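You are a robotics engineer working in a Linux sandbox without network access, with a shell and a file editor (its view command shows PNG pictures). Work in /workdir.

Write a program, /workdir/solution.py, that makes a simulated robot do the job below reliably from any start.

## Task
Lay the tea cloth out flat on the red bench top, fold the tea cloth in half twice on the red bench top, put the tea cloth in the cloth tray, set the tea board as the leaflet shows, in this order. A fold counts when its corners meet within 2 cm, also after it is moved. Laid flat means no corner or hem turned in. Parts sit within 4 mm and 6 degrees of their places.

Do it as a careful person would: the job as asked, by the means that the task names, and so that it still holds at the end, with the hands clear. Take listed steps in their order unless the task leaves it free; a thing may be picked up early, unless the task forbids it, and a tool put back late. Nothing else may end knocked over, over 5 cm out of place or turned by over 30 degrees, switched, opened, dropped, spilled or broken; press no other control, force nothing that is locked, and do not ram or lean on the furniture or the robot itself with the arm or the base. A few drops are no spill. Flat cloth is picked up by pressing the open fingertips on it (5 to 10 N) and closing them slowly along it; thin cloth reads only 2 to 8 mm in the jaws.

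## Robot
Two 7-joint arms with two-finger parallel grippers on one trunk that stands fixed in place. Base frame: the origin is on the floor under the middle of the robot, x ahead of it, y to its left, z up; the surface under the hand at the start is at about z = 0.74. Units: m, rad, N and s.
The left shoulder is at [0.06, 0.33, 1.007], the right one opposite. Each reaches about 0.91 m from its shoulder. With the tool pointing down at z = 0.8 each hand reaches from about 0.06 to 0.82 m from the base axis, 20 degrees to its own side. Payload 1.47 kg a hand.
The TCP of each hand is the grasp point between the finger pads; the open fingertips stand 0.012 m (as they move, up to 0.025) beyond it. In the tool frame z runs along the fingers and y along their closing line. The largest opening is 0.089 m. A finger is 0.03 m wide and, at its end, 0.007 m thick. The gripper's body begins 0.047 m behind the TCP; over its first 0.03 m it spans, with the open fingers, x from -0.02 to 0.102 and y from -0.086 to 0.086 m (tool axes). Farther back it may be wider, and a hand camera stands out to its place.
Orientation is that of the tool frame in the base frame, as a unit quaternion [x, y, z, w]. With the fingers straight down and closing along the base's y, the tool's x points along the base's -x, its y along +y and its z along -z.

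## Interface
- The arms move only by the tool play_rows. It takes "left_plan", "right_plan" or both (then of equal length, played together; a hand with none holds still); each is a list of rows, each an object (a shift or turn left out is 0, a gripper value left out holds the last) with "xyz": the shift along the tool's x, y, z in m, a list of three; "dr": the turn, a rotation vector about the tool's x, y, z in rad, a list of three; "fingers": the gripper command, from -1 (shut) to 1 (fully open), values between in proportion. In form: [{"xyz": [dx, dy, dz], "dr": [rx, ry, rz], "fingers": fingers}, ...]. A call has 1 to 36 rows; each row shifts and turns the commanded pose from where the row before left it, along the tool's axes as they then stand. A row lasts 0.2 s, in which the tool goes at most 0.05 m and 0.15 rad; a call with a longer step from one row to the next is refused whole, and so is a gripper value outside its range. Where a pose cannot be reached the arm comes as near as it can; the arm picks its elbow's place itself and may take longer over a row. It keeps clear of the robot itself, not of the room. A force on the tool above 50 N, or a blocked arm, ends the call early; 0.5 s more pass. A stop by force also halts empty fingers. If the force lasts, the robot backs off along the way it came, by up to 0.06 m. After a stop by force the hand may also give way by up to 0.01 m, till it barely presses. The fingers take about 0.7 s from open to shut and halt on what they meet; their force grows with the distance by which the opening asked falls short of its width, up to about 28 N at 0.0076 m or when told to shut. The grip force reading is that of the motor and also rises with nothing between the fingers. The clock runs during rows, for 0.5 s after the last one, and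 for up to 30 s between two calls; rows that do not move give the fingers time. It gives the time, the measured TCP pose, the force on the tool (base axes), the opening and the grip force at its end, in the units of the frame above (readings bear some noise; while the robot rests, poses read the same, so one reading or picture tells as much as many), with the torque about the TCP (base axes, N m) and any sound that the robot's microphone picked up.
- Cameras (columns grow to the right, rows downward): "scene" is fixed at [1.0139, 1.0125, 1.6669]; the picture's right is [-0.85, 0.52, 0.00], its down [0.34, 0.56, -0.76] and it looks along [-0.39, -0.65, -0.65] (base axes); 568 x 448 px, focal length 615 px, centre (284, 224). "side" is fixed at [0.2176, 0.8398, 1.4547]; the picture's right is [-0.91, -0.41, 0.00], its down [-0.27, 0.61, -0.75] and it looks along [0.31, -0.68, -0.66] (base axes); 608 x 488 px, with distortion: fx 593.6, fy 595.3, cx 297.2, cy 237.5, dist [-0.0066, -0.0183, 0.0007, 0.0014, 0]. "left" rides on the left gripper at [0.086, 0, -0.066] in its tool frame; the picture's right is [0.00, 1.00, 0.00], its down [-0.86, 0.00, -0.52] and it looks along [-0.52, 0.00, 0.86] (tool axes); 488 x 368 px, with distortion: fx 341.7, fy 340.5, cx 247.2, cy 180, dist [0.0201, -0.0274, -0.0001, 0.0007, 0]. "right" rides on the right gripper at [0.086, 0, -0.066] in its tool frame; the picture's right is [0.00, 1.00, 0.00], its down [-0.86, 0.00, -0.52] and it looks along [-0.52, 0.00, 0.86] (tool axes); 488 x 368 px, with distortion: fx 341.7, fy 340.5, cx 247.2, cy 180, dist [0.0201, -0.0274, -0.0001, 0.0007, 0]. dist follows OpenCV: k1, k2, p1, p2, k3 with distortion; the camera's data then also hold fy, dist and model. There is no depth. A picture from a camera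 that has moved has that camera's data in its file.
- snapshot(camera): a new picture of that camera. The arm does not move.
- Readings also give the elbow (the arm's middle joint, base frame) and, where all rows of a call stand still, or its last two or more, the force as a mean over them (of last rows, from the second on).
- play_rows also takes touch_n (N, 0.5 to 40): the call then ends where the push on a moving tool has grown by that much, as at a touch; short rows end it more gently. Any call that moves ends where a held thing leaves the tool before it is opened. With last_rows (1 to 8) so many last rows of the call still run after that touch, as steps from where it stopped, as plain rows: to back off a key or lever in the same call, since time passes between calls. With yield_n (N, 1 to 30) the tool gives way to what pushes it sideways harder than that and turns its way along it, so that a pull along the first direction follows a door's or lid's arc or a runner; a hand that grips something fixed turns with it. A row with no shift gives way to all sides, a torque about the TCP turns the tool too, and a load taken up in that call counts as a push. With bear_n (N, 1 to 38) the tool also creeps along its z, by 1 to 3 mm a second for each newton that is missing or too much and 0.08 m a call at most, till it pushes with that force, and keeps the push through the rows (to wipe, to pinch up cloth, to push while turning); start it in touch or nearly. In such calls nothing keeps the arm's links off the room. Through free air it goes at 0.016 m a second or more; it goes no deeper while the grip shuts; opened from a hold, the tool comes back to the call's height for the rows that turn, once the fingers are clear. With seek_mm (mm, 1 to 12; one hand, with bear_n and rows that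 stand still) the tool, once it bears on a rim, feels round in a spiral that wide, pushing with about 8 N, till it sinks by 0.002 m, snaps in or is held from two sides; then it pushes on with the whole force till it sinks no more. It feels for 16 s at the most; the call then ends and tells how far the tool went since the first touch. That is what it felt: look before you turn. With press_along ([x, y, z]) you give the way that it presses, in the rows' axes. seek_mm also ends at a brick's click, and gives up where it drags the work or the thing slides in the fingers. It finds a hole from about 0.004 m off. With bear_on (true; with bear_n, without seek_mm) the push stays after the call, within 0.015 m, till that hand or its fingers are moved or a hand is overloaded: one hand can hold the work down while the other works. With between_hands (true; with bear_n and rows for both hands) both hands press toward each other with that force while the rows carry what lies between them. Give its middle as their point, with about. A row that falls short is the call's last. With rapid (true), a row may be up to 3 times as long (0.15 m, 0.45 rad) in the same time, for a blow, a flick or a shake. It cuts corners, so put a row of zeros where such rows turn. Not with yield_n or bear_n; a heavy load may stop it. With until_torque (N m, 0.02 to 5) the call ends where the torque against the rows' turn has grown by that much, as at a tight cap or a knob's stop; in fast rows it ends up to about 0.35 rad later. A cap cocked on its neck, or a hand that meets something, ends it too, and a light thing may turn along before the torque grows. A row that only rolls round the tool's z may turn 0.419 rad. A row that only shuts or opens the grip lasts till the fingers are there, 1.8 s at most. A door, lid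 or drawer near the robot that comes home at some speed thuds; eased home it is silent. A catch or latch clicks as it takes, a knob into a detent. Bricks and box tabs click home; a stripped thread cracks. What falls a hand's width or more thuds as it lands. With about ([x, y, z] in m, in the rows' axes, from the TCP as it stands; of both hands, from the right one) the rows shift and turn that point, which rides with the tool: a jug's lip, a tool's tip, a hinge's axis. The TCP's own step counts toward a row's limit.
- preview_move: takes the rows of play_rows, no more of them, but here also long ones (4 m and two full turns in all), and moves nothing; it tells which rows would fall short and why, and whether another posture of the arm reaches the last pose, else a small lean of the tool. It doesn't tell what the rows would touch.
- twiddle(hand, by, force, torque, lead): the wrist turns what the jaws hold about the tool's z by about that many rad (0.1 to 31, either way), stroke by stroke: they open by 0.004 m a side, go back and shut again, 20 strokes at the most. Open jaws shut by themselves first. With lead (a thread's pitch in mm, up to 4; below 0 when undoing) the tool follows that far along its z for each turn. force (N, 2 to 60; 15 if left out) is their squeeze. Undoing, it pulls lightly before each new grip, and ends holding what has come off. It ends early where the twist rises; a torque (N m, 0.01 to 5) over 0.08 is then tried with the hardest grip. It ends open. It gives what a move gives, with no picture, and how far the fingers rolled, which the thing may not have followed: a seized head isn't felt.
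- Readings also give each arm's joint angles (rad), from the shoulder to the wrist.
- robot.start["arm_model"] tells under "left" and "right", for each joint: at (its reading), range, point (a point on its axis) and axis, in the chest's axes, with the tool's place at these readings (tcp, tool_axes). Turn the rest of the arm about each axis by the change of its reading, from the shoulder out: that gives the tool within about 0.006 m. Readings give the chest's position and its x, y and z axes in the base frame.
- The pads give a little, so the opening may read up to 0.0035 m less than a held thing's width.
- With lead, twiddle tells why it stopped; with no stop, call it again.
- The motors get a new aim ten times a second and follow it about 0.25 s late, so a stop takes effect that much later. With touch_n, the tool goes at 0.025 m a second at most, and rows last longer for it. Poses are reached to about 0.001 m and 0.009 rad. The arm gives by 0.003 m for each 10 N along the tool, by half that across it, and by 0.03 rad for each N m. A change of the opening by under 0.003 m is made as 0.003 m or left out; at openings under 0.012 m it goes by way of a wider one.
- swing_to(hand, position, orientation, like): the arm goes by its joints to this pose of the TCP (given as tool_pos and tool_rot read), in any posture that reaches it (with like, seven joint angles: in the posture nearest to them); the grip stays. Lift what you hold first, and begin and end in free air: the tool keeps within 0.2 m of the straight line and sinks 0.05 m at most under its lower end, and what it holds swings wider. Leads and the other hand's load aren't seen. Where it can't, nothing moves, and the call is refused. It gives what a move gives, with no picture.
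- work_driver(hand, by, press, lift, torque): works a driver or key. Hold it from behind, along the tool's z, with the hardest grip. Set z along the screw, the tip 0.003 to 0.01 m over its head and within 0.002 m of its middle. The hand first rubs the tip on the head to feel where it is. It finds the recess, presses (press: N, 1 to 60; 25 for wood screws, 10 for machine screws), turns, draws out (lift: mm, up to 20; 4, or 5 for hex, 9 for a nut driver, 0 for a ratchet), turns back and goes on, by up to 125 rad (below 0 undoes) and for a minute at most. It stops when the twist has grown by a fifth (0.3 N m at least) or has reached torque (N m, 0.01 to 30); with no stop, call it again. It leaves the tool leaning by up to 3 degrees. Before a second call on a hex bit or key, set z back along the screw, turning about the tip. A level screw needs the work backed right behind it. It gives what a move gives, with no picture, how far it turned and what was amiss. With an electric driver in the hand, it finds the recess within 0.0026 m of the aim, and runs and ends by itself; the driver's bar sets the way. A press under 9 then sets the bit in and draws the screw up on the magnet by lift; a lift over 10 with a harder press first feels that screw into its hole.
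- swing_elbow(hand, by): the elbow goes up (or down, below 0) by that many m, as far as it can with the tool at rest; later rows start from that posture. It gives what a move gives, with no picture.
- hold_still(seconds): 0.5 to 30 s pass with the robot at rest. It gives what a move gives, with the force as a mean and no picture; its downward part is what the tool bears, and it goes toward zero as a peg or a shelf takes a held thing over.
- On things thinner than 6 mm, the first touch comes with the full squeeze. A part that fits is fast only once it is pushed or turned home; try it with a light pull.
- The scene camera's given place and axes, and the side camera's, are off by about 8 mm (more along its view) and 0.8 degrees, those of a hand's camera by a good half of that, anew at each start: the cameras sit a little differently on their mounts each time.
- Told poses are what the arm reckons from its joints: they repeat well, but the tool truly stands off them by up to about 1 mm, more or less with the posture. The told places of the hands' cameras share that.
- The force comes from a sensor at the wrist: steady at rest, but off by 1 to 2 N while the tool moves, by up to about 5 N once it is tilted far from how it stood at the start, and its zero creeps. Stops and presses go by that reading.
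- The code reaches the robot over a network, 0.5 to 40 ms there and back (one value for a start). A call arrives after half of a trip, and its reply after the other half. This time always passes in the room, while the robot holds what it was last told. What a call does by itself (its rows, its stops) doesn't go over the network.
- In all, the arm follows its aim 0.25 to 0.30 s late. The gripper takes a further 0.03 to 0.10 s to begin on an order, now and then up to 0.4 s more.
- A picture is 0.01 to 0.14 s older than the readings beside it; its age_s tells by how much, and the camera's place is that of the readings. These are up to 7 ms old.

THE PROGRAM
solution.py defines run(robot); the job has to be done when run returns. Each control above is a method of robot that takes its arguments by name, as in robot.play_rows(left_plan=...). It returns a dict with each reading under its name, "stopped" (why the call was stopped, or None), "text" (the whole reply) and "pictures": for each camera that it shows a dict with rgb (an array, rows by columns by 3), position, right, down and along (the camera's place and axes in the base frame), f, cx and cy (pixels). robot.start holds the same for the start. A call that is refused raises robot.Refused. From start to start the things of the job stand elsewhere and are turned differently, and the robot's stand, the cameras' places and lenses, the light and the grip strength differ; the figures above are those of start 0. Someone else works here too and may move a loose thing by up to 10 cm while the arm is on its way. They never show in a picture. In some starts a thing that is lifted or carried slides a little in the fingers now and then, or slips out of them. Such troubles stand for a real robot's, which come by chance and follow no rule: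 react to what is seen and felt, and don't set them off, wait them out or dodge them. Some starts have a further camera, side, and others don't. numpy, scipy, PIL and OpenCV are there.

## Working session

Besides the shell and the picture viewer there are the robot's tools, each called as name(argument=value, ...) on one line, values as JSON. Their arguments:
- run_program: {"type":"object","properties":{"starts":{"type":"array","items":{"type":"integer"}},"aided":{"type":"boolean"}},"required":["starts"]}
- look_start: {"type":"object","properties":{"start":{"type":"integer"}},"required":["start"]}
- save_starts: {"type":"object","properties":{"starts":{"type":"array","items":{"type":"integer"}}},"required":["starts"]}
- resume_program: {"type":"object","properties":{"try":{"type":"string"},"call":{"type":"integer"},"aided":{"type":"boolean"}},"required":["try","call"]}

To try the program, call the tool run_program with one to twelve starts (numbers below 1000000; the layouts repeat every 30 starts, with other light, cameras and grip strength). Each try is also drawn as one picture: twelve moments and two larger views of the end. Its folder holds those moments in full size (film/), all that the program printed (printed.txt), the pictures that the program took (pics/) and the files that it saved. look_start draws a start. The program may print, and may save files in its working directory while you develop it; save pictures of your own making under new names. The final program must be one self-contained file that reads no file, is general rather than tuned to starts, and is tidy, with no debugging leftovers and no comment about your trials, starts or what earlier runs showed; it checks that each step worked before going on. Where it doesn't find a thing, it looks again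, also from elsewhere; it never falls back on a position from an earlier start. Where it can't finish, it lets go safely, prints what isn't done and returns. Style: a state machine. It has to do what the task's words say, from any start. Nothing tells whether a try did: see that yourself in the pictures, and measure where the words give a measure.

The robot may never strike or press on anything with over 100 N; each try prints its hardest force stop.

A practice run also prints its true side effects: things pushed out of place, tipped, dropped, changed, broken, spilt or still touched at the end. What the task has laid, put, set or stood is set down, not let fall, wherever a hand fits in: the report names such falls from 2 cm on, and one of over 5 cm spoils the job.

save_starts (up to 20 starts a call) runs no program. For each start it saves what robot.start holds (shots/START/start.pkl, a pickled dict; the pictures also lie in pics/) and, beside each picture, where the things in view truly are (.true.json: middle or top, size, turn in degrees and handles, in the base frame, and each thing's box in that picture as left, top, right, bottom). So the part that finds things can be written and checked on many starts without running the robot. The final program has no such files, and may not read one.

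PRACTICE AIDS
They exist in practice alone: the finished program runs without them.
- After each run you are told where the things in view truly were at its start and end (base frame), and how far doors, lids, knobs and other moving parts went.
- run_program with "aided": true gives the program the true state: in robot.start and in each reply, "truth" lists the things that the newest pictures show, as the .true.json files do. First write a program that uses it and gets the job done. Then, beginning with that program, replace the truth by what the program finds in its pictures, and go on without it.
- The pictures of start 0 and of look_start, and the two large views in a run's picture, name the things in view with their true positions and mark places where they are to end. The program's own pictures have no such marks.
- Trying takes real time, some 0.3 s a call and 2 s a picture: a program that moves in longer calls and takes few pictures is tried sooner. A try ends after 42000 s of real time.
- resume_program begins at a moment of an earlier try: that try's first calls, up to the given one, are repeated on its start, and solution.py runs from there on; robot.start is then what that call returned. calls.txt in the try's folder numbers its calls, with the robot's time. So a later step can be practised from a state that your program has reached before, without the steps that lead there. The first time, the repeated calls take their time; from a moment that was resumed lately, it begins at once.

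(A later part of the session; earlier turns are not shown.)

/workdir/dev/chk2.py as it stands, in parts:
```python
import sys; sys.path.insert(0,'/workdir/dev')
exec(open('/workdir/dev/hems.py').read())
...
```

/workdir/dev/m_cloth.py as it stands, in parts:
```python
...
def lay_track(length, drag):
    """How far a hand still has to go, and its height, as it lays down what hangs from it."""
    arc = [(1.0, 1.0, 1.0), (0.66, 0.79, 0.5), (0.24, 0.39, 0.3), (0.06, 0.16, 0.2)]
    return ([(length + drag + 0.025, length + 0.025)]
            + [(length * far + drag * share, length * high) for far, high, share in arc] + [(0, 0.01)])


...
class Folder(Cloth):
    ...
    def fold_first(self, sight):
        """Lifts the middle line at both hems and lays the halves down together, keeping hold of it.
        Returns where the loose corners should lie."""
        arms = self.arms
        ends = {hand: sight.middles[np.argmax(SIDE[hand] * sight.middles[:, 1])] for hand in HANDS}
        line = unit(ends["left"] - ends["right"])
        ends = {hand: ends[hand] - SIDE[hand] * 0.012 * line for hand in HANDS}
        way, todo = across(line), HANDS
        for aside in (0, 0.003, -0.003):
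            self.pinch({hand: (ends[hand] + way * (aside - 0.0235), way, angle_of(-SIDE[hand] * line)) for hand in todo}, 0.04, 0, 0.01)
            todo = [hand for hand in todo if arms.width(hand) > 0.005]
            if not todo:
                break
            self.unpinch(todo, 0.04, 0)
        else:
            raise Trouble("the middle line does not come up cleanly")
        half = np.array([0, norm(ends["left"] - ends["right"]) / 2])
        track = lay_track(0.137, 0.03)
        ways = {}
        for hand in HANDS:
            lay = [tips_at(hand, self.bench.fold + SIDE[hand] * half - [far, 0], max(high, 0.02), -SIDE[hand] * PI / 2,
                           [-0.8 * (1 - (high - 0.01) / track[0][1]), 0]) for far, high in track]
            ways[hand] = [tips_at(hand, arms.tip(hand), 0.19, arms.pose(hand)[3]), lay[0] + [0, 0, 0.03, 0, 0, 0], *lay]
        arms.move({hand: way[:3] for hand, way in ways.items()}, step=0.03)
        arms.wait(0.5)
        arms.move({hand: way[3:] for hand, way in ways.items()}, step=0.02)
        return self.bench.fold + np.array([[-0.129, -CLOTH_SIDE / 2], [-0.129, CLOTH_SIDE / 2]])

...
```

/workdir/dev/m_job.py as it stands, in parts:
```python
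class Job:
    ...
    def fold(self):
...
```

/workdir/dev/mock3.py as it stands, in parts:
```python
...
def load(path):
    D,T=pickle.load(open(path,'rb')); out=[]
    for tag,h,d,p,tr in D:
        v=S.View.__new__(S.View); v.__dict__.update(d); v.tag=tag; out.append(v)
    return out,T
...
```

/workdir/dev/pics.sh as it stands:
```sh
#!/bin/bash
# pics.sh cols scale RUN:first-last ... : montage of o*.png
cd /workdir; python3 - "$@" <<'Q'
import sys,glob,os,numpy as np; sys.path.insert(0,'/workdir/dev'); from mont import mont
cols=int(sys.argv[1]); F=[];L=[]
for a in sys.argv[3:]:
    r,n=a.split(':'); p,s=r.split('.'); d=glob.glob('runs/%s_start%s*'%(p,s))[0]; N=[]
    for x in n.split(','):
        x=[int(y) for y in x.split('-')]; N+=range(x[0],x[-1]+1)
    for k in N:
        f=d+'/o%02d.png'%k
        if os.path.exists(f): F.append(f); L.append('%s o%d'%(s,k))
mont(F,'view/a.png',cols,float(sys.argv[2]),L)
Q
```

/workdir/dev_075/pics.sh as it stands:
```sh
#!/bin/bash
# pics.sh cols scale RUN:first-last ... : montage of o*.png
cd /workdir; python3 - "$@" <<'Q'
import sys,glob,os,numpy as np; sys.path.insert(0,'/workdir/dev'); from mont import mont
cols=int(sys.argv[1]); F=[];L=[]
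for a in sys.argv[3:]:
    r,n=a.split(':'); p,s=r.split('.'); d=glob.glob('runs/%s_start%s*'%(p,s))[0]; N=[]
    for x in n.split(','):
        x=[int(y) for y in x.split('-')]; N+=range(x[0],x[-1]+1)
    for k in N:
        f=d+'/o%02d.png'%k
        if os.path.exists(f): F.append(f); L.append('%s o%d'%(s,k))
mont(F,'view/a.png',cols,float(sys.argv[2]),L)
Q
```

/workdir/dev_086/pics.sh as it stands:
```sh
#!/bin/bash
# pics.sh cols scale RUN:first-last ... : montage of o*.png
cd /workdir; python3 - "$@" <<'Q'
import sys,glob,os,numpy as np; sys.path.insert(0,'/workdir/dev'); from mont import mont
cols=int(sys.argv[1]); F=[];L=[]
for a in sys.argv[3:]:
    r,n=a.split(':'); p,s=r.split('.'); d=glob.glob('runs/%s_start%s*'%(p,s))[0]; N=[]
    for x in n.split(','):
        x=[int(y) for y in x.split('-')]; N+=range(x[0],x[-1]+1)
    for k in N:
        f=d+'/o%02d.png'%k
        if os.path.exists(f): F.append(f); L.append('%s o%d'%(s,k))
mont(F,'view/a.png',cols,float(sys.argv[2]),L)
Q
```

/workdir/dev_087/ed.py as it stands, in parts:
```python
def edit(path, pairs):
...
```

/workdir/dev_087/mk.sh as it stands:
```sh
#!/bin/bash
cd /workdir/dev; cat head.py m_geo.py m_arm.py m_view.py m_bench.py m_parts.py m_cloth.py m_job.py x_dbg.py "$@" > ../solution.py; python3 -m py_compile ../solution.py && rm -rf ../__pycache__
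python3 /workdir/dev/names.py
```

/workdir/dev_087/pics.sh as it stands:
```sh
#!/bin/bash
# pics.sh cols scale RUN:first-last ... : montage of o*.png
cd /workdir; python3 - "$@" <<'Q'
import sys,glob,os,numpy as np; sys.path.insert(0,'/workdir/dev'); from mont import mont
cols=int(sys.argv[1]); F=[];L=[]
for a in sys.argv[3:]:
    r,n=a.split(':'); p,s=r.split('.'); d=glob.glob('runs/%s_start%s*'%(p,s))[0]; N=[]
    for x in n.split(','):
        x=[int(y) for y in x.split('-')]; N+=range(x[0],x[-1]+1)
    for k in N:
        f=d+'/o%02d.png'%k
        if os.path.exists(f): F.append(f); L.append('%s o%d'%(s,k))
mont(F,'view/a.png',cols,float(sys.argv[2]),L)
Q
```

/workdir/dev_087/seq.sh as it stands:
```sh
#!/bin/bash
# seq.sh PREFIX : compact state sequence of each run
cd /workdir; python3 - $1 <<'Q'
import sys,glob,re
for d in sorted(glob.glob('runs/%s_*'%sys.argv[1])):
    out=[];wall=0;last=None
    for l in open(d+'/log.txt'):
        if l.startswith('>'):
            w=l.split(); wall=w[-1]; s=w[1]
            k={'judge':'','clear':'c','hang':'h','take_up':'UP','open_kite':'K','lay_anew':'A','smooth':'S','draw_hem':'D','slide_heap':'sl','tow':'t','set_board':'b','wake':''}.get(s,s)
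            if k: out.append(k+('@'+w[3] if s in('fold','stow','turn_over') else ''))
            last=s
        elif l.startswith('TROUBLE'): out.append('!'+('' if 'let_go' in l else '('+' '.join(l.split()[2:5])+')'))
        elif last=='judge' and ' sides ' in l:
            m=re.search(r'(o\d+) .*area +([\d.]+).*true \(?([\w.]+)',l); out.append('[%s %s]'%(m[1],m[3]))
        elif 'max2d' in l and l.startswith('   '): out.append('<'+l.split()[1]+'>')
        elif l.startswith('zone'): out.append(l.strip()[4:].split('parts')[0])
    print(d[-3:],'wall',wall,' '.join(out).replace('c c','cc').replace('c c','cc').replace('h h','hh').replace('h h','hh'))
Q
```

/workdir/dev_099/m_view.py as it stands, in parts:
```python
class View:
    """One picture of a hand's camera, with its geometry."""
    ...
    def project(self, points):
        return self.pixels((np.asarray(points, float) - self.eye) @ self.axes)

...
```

```bash
cd /workdir; for r in 087_start288 083_start251 075_start185 076_start223 083_start241 076_start220 075_start181 075_start180; do echo == $r; grep -n -B2 -A16 '^> fold' runs/$r/log.txt | grep -E 'sides|max2d|loose|chord|> fold|side \||held \|' | head -14 | cut -c1-190; done
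```

```text
== 087_start288
159-  o17 sides [291 287 291 289] area .975 cuts [5 3 6 4] dent 4 true (0.97 array([294 292 294 290]) array([419 408]))
160:> fold call 429 t 888.8 wall 1793
161-   held | l [.569 .088 .746] w0.0024 | r [ .575 -.178  .745] w0.0024 
162-  o18 sides [150 301 150 286] area .507 cuts [5 3 8 5] dent 5 true (0.5 array([  5 278  28 296]) array([300 275]))
163-loose [[ .405 -.205]
167-raised max2d 301 max3d 301 [[7 -146 1] [3 135 1] [-15 154 1] [6 -142 3]] top .829
168-   side | r [ .488 -.177  .762] w0.0024 
169-  o20 sides [149 281 145 292] area .482 cuts [ 4 13  9  3] dent 22 true (0.48 array([  9 273  23 282]) array([291 265]))
170-loose [[ .426 -.208]
173-chord .060 depth .026 length .291
174-held max2d 28 max3d 32 [[-10 -3 18] [16 -9 1] [1 10 2] [-9 4 16]] top .786
176-  o21 sides [156 151 147 150] area .266 cuts [ 2  5  0 11] dent 1 true (0.27 array([ 9 31 25 12]) array([18 31]))
== 083_start251
139-  o14 sides [286 288 292 295] area .979 cuts [6 3 4 2] dent 3 true (0.97 array([294 290 286 296]) array([412 412]))
140:> fold call 499 t 971.4 wall 3339
141-   held | l [.544 .094 .746] w0.0025 | r [ .536 -.174  .746] w0.0025 
142-  o15 sides [147 298 149 287] area .501 cuts [3 2 4 3] dent 9 true (0.49 array([  7 292  12 298]) array([295 295]))
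143-loose [[ .355 -.2  ]
147-raised max2d 297 max3d 297 [[-12 146 6] [10 -146 10] [9 -148 1] [-8 148 1]] top .828
148-   side | r [ .439 -.173  .761] w0.0025 
149-  o17 sides [146 272 148 283] area .471 cuts [ 4 14  6  1] dent 18 true (0.46 array([  7 262  22 286]) array([283 266]))
150-loose [[ .367 -.208]
153-chord .068 depth .033 length .293
155-  o18 sides [150 147 144 145] area .251 cuts [7 1 1 1] dent 1 true (0.27 array([ 7 39 34 17]) array([14 38]))
156-      max2d 39 max3d 39 [[-7 10 6] [19 -19 4] [-11 -3 4] [-3 12 1]] top .758
== 075_start185
62-  o6 sides [296 291 292 293] area .998 cuts [3 4 5 4] dent 3 true (0.99 array([291 290 295 294]) array([414 413]))
63:> fold call 323 t 598.7 wall 1193
64-   held | l [.507 .103 .746] w0.0024 | r [ .554 -.16   .746] w0.0024 
65-  o7 sides [151 299 150 291] area .515 cuts [4 3 5 1] dent 15 true (0.5 array([293   9 296   3]) array([294 295]))
66-loose [[ .338 -.148]
70-raised max2d 296 max3d 296 [[3 -146 6] [11 -148 1] [-6 148 1] [-7 147 4]] top .824
71-   side | r [ .422 -.13   .765] w0.002 
72-  o9 sides [151 279 147 292] area .496 cuts [ 5 50 17  0] dent 15 true (0.5 array([287   8 289   3]) array([287 289]))
73-loose [[ .348 -.156]
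76-chord .06415547200739882 depth .0226345434882626 length .29335031183943183
77-  o10 sides [199 164 153 152] area .306 cuts [50  1  1  4] dent 12 true (0.31 array([ 13 163 164   3]) array([ 12 165]))
106-  o15 sides [292 293 294 293] area .998 cuts [4 4 7 5] dent 3 true (0.99 array([295 290 294 294]) array([414 415]))
107:> fold call 528 t 961.4 wall 2228
108-   held | l [.477 .151 .747] w0.0024 | r [ .495 -.119  .746] w0.0024 
== 076_start223
85-  o7 sides [295 287 287 293] area .983 cuts [5 2 2 8] dent 3 true (0.98 array([289 293 296 295]) array([421 409]))
86:> fold call 369 t 672.8 wall 1141
87-   held | l [.512 .18  .746] w0.0025 | r [ .508 -.088  .747] w0.0029 
88-  o8 sides [148 299 149 293] area .510 cuts [ 3  1 10  2] dent 11 true (0.49 array([294   7 296  13]) array([300 290]))
89-loose [[ .339 -.117]
93-raised max2d 300 max3d 300 [[10 -149 4] [13 -146 1] [-8 150 1] [-13 144 13]] top .829
94-   side | r [ .423 -.089  .762] w0.0025 
95-  o10 sides [151 266 148 299] area .480 cuts [ 4  9 14  2] dent 18 true (0.47 array([269   7 269  12]) array([275 263]))
96-loose [[ .349 -.106]
99-chord .06909447683256548 depth .013513658225174294 length .27671114694008875
101-  o11 sides [145 149 147 145] area .251 cuts [2 3 4 2] dent 1 true (0.26 array([ 1 17 20  7]) array([ 7 17]))
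102-      max2d 20 max3d 20 [[-1 4 8] [-1 -13 5] [2 7 2] [-2 4 7]] top .761
161-  o20 sides [288 292 293 290] area .985 cuts [5 2 6 5] dent 3 true (0.98 array([294 295 294 294]) array([421 412]))
162:> fold call 657 t 1249.3 wall 2521
== 083_start241
143-  o17 sides [294 293 289 287] area .981 cuts [10  7  8  8] dent 3 true (0.96 array([283 289 290 287]) array([400 412]))
144:> fold call 476 t 967.9 wall 3073
145-   held | l [.502 .141 .746] w0.0025 | r [ .491 -.126  .747] w0.0025 
146-  o18 sides [148 302 148 287] area .506 cuts [7 7 4 2] dent 7 true (0.49 array([294   2 288  11]) array([290 292]))
147-loose [[ .342 -.15 ]
151-raised max2d 295 max3d 295 [[12 -146 1] [10 -145 2] [-13 143 10] [-10 148 1]] top .828
152-   side | r [ .426 -.122  .762] w0.0025 
153-  o20 sides [145 270 151 294] area .476 cuts [ 5 50 15  0] dent 19 true (0.46 array([275   5 266  12]) array([270 271]))
154-loose [[ .357 -.139]
157-chord .064 depth .013 length .277
159-  o21 sides [154 153 144 148] area .260 cuts [8 4 0 6] dent 1 true (0.27 array([22 11 11  6]) array([17 15]))
160-      max2d 15 max3d 22 [[-3 -9 18] [-1 2 16] [2 1 5] [2 5 1]] top .758
== 076_start220
138-  o8 sides [291 294 295 293] area .999 cuts [6 5 5 3] dent 2 true (0.99 array([297 295 292 294]) array([418 415]))
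139:> fold call 531 t 978.0 wall 1407
140-   held | l [.455 .13  .747] w0.0024 | r [ .423 -.14   .746] w0.0024 
141-  o9 sides [146 300 150 292] area .508 cuts [4 5 4 4] dent 15 true (0.5 array([297   6 293   2]) array([298 292]))
142-loose [[ .341 -.146]
146-raised max2d 298 max3d 298 [[-10 150 1] [-13 145 3] [11 -147 5] [13 -147 4]] top .829
147-   side | r [ .425 -.119  .762] w0.0024 
148-  o11 sides [149 274 145 294] area .479 cuts [ 5 15 11  4] dent 20 true (0.47 array([284   5 262  21]) array([266 281]))
149-loose [[ .363 -.145]
152-chord .058583224324331 depth .02217297819856502 length .2868375577303946
154-  o12 sides [155 147 144 147] area .258 cuts [9 3 2 5] dent 2 true (0.27 array([22  3 15  5]) array([18 19]))
155-      max2d 15 max3d 22 [[4 6 1] [3 5 4] [-4 -3 15] [-4 -7 17]] top .761
== 075_start181
80-  o10 sides [290 295 295 294] area 1.001 cuts [7 2 4 4] dent 2 true (0.99 array([293 291 294 296]) array([415 416]))
81:> fold call 468 t 810.0 wall 1914
82-   held | l [.502 .127 .747] w0.0023 | r [ .496 -.145  .747] w0.0023 
83-  o11 sides [147 298 150 290] area .504 cuts [5 6 9 4] dent 14 true (0.51 array([  5 290   4 298]) array([294 294]))
84-loose [[ .341 -.151]
88-raised max2d 296 max3d 296 [[6 -145 1] [-9 144 1] [-7 148 1] [10 -148 1]] top .824
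89-   side | r [ .425 -.133  .764] w0.0023 
90-  o13 sides [148 276 144 291] area .481 cuts [ 3 15 10  2] dent 12 true (0.49 array([ 12 279   4 287]) array([283 283]))
91-loose [[ .35  -.155]
94-chord .06495769621381595 depth .0201801332535112 length .2887427968656998
95-  o14 sides [160 147 146 148] area .262 cuts [6 3 0 7] dent 1 true (0.27 array([ 7 17  3 24]) array([20 21]))
96-      max2d 21 max3d 24 [[-8 -3 8] [6 5 2] [8 7 1] [-6 -9 12]] top .76
== 075_start180
55-  o6 sides [292 290 293 288] area .983 cuts [7 5 1 4] dent 3 true (0.98 array([291 291 294 295]) array([409 419]))
56:> fold call 301 t 526.1 wall 1109
57-   held | l [.518 .132 .746] w0.0024 | r [ .517 -.133  .747] w0.0024 
58-  o7 sides [146 299 152 289] area .506 cuts [4 3 4 4] dent 14 true (0.5 array([  6 294   1 297]) array([293 298]))
59-loose [[ .353 -.148]
63-raised max2d 297 max3d 297 [[-10 145 4] [9 -148 2] [8 -147 1] [-7 149 2]] top .823
64-   side | r [ .437 -.131  .764] w0.0024 
65-  o9 sides [148 278 147 296] area .490 cuts [ 4 16  9  4] dent 15 true (0.47 array([  5 284   8 289]) array([285 288]))
66-loose [[ .365 -.152]
69-chord .06274453557224409 depth .01870358929630168 length .29065179899275567
70-  o10 sides [157 147 144 148] area .259 cuts [10  1  2  7] dent 1 true (0.26 array([ 4  8 12 22]) array([18 12]))
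71-      max2d 22 max3d 22 [[4 4 3] [-3 0 5] [-6 -11 7] [6 7 2]] top .76
```

```bash
cd /workdir; dev/pics.sh 6 0.75 083.251:16-18 083.241:19-21 076.220:10-12 076.223:9-11 088.255:3-5 087.290:10-12 087.276:9-11 087.283:8-10
```

```text
(no output)
```

View /workdir/view/a.png

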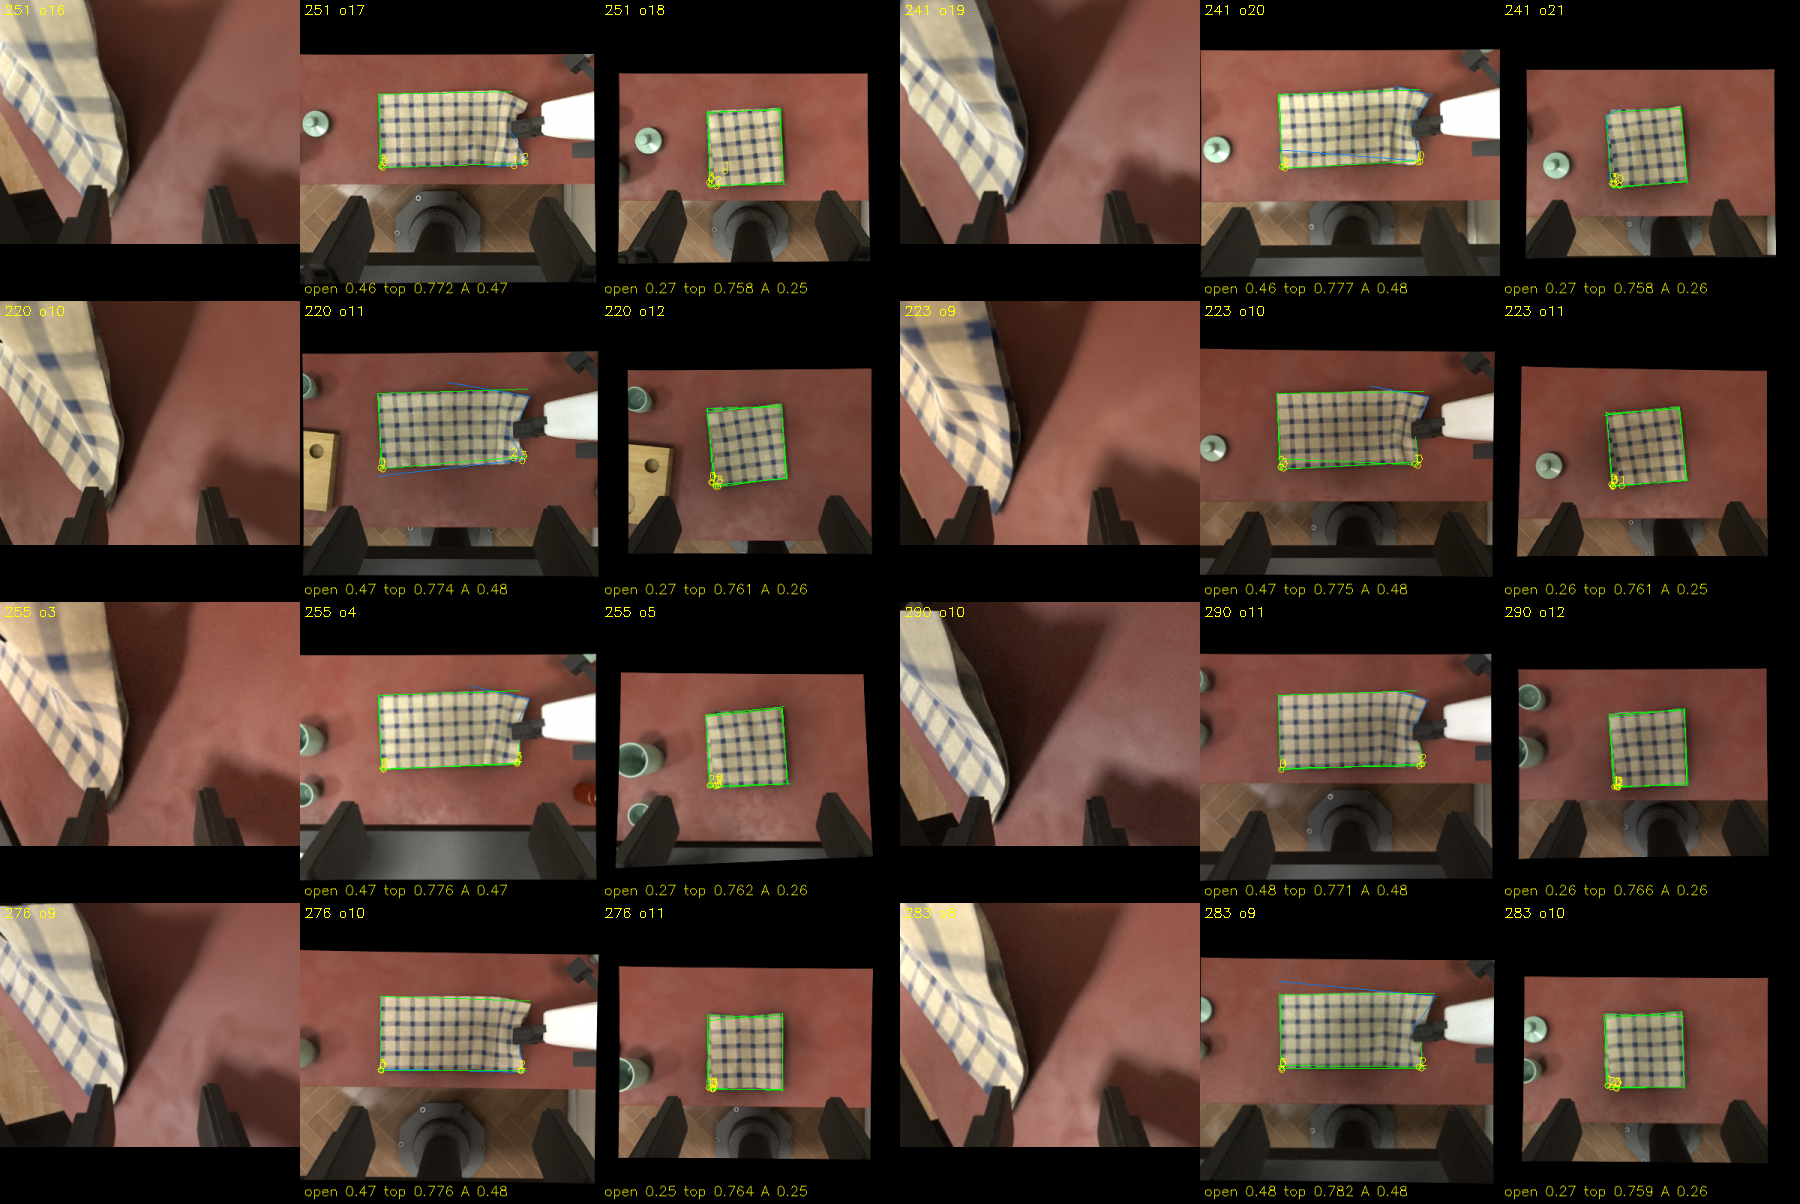

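```bash
cd /workdir; ls runs/*/corner_*.pkl; cat > dev/cshots.py <<'Q'
import sys; sys.path.insert(0,'/workdir/dev'); from lib import *
exec(src())
rows=[]
for f in sorted(glob.glob(sys.argv[1])):
    out,quad,C=pickle.load(open(f,'rb')); row=[]
    for D,T in out:
        v=View.__new__(View); v.__dict__.update(D); c=v.project(C.mean(0)).astype(int).clip([75,55],[413,313])
        im=cv2.resize(v.rgb[c[1]-55:c[1]+55,c[0]-75:c[0]+75,::-1],None,fx=3,fy=3,interpolation=cv2.INTER_CUBIC)
        for k,q in enumerate(C):
            p=tuple(((v.project(q)-c+[75,55]+.5)*3).astype(int).tolist()); cv2.circle(im,p,2,(0,255,255),-1); cv2.putText(im,'%d:%d'%(k,1000*(q[2]-.74)),(p[0]+3,p[1]),0,.4,(0,255,0),1)
        cv2.putText(im,f[5:-4],(3,12),0,.45,(255,255,255),1); row.append(im)
    while len(row)<3: row.append(np.zeros((330,450,3),np.uint8))
    rows.append(np.hstack(row))
cv2.imwrite('view/a.png',np.vstack(rows))
Q
python3 dev/cshots.py 'runs/083*/corner_bench*.pkl'
```

```text
runs/076_start217/corner_bench13.pkl
runs/076_start217/corner_tray15.pkl
runs/076_start220/corner_bench12.pkl
runs/076_start220/corner_tray14.pkl
runs/076_start223/corner_bench11.pkl
runs/076_start223/corner_bench25.pkl
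runs/076_start223/corner_tray13.pkl
runs/076_start224/corner_bench11.pkl
runs/076_start224/corner_tray15.pkl
runs/076_start227/corner_bench16.pklTraceback (most recent call last):
  File "/workdir/dev/cshots.py", line 14, in <module>
    cv2.imwrite('view/a.png',np.vstack(rows))
                             ~~~~~~~~~^^^^^^
    return _nx.concatenate(arrs, 0, dtype=dtype, casting=casting)
           ~~~~~~~~~~~~~~~^^^^^^^^^^^^^^^^^^^^^^^^^^^^^^^^^^^^^^^
ValueError: need at least one array to concatenate
```

View /workdir/view/a.png

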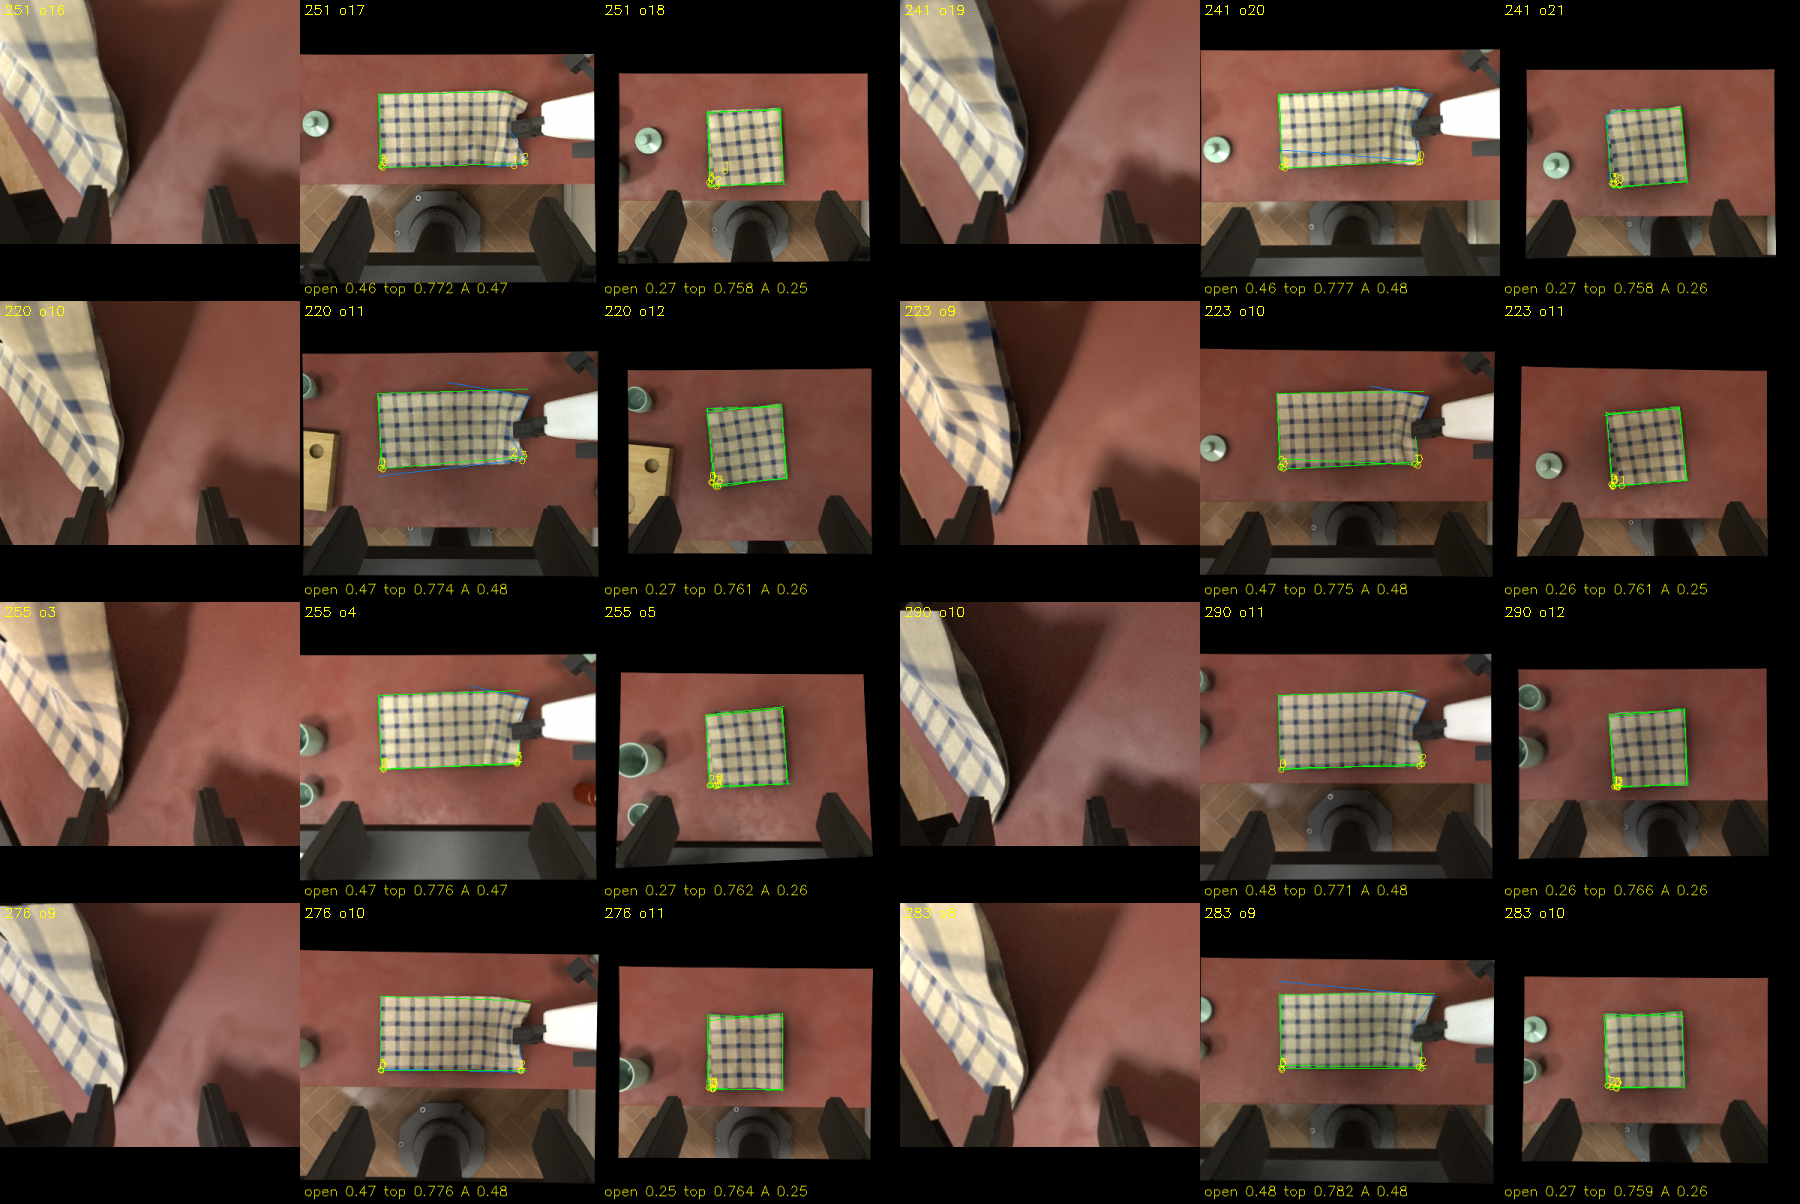

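```bash
cd /workdir; python3 dev/cshots.py 'runs/076_start2[12][0374]/corner_bench*.pkl'
```

```text
(no output)
```

View /workdir/view/a.png

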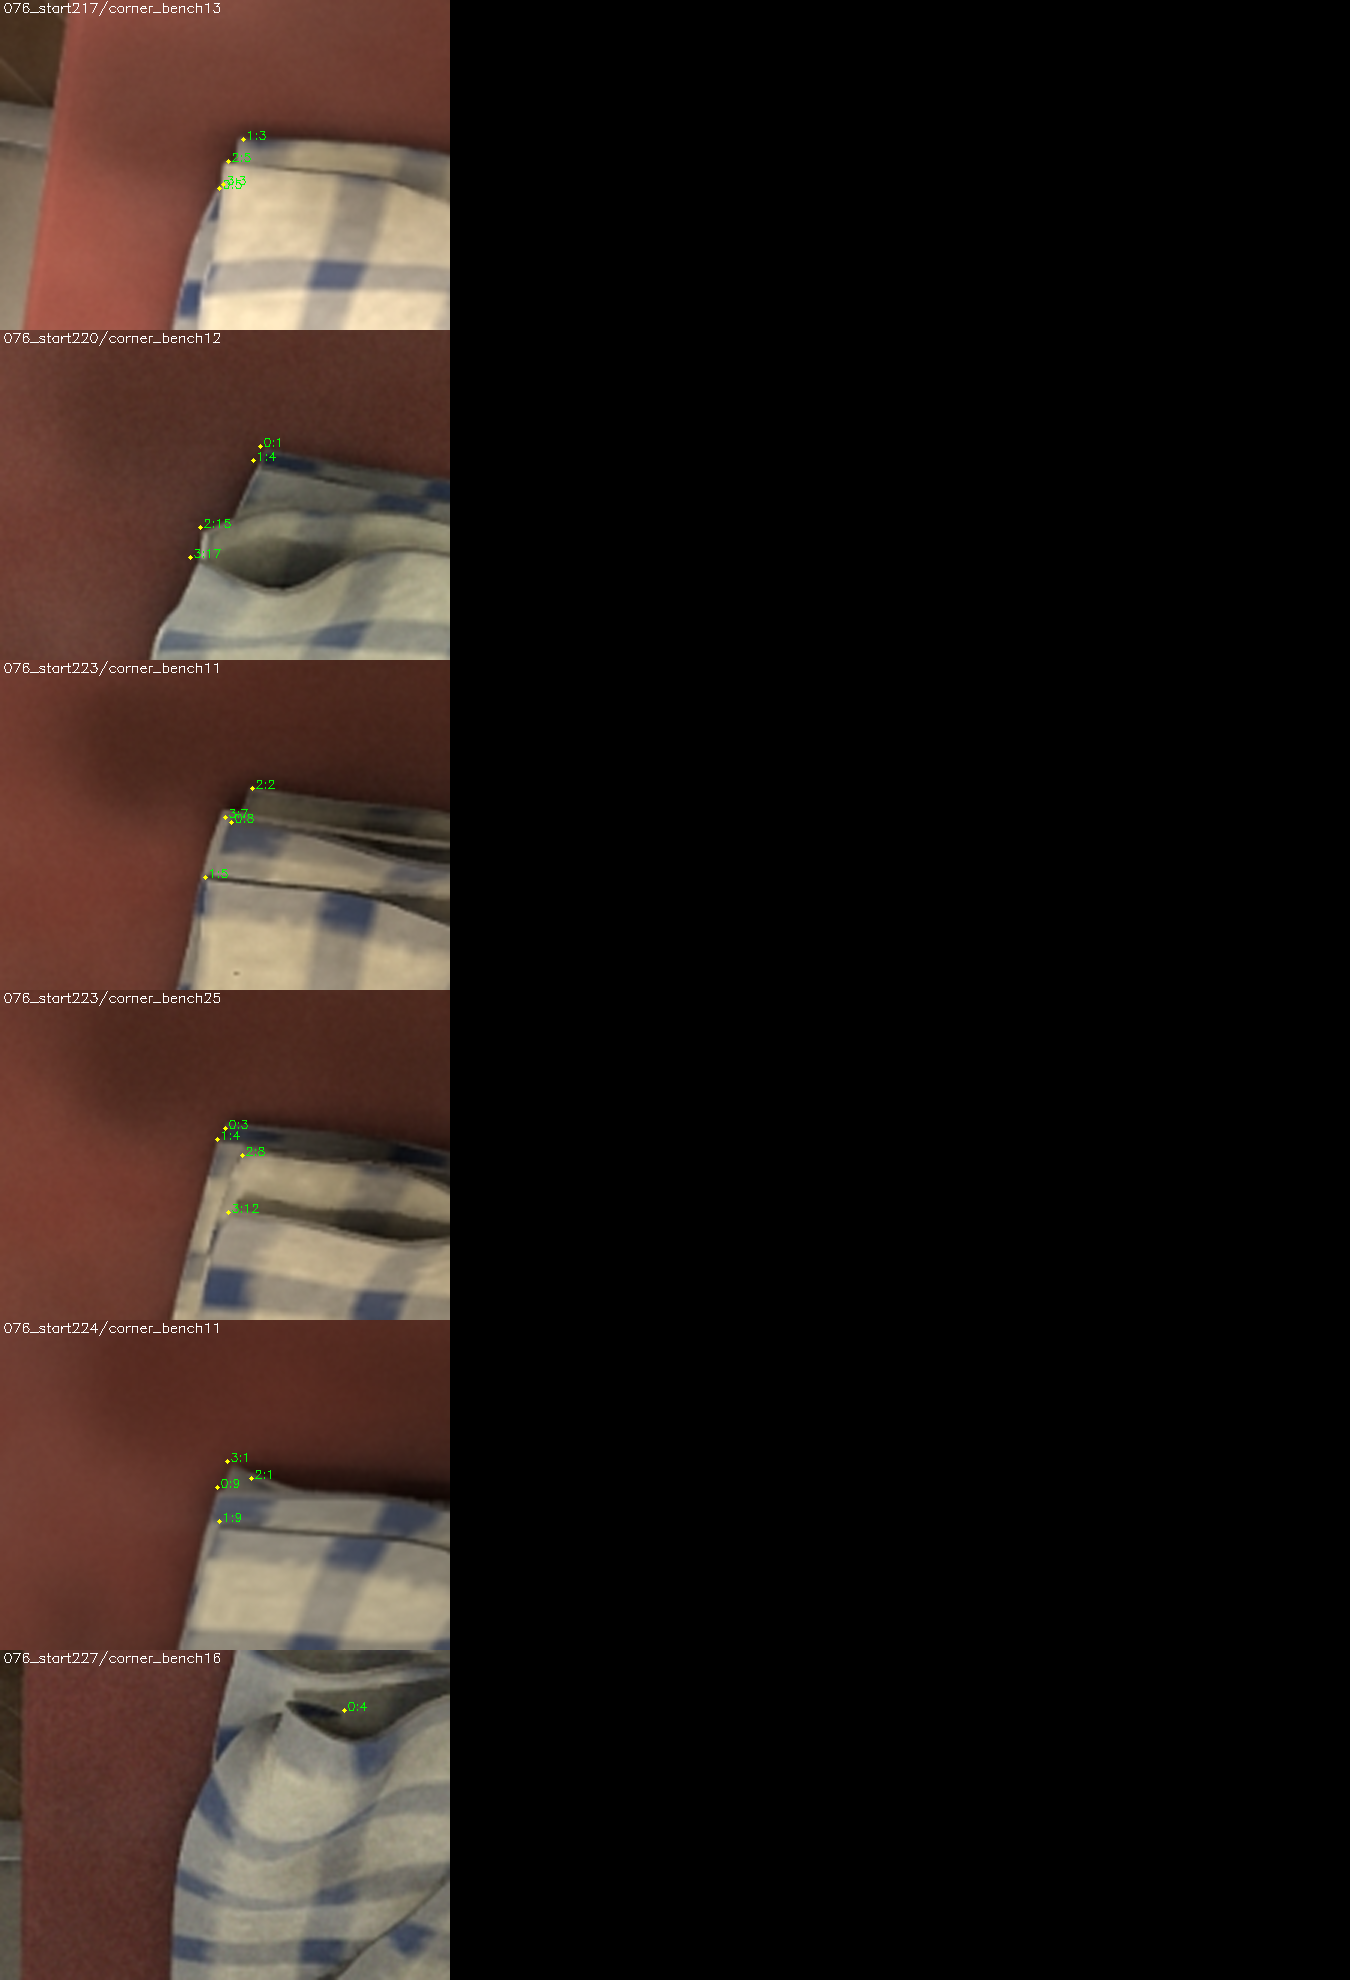

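```bash
cd /workdir/dev; cat > /tmp/ed1.py <<'Q'
from ed import edit
edit('m_cloth.py',[("track = lay_track(0.137, 0.03)","track = lay_track(0.137, np.clip(self.bench.fold[0] - 0.41, 0.03, 0.06))")])
Q
PYTHONPATH=. python3 /tmp/ed1.py; sed -i 's/1150/1700/' e30.py; sed -i "s/'tow':'t',/'tow':'t','sweep':'W','turn_over':'TURN',/" seq.sh; ./mk.sh e30.py; cd ..; python3 dev/mock3.py -q 107 | tail -3
```

```text
zone [.525 .   ] near .325 far .76 parts 8
   REACH left slide_jaws 0.656 [ 0.795  0.407  0.776  2.15   0.036 -0.044]
107 calls 623 time 1023 cpu 17 Counter({'set_board': 15, 'judge': 8, 'clear': 5, 'tow': 4, 'hang': 2, 'smooth': 2, 'wake': 1, 'take_up': 1, 'open_kite': 1, 'fold': 1, 'stow': 1, 'judge_tray': 1, 'survey': 1})
```

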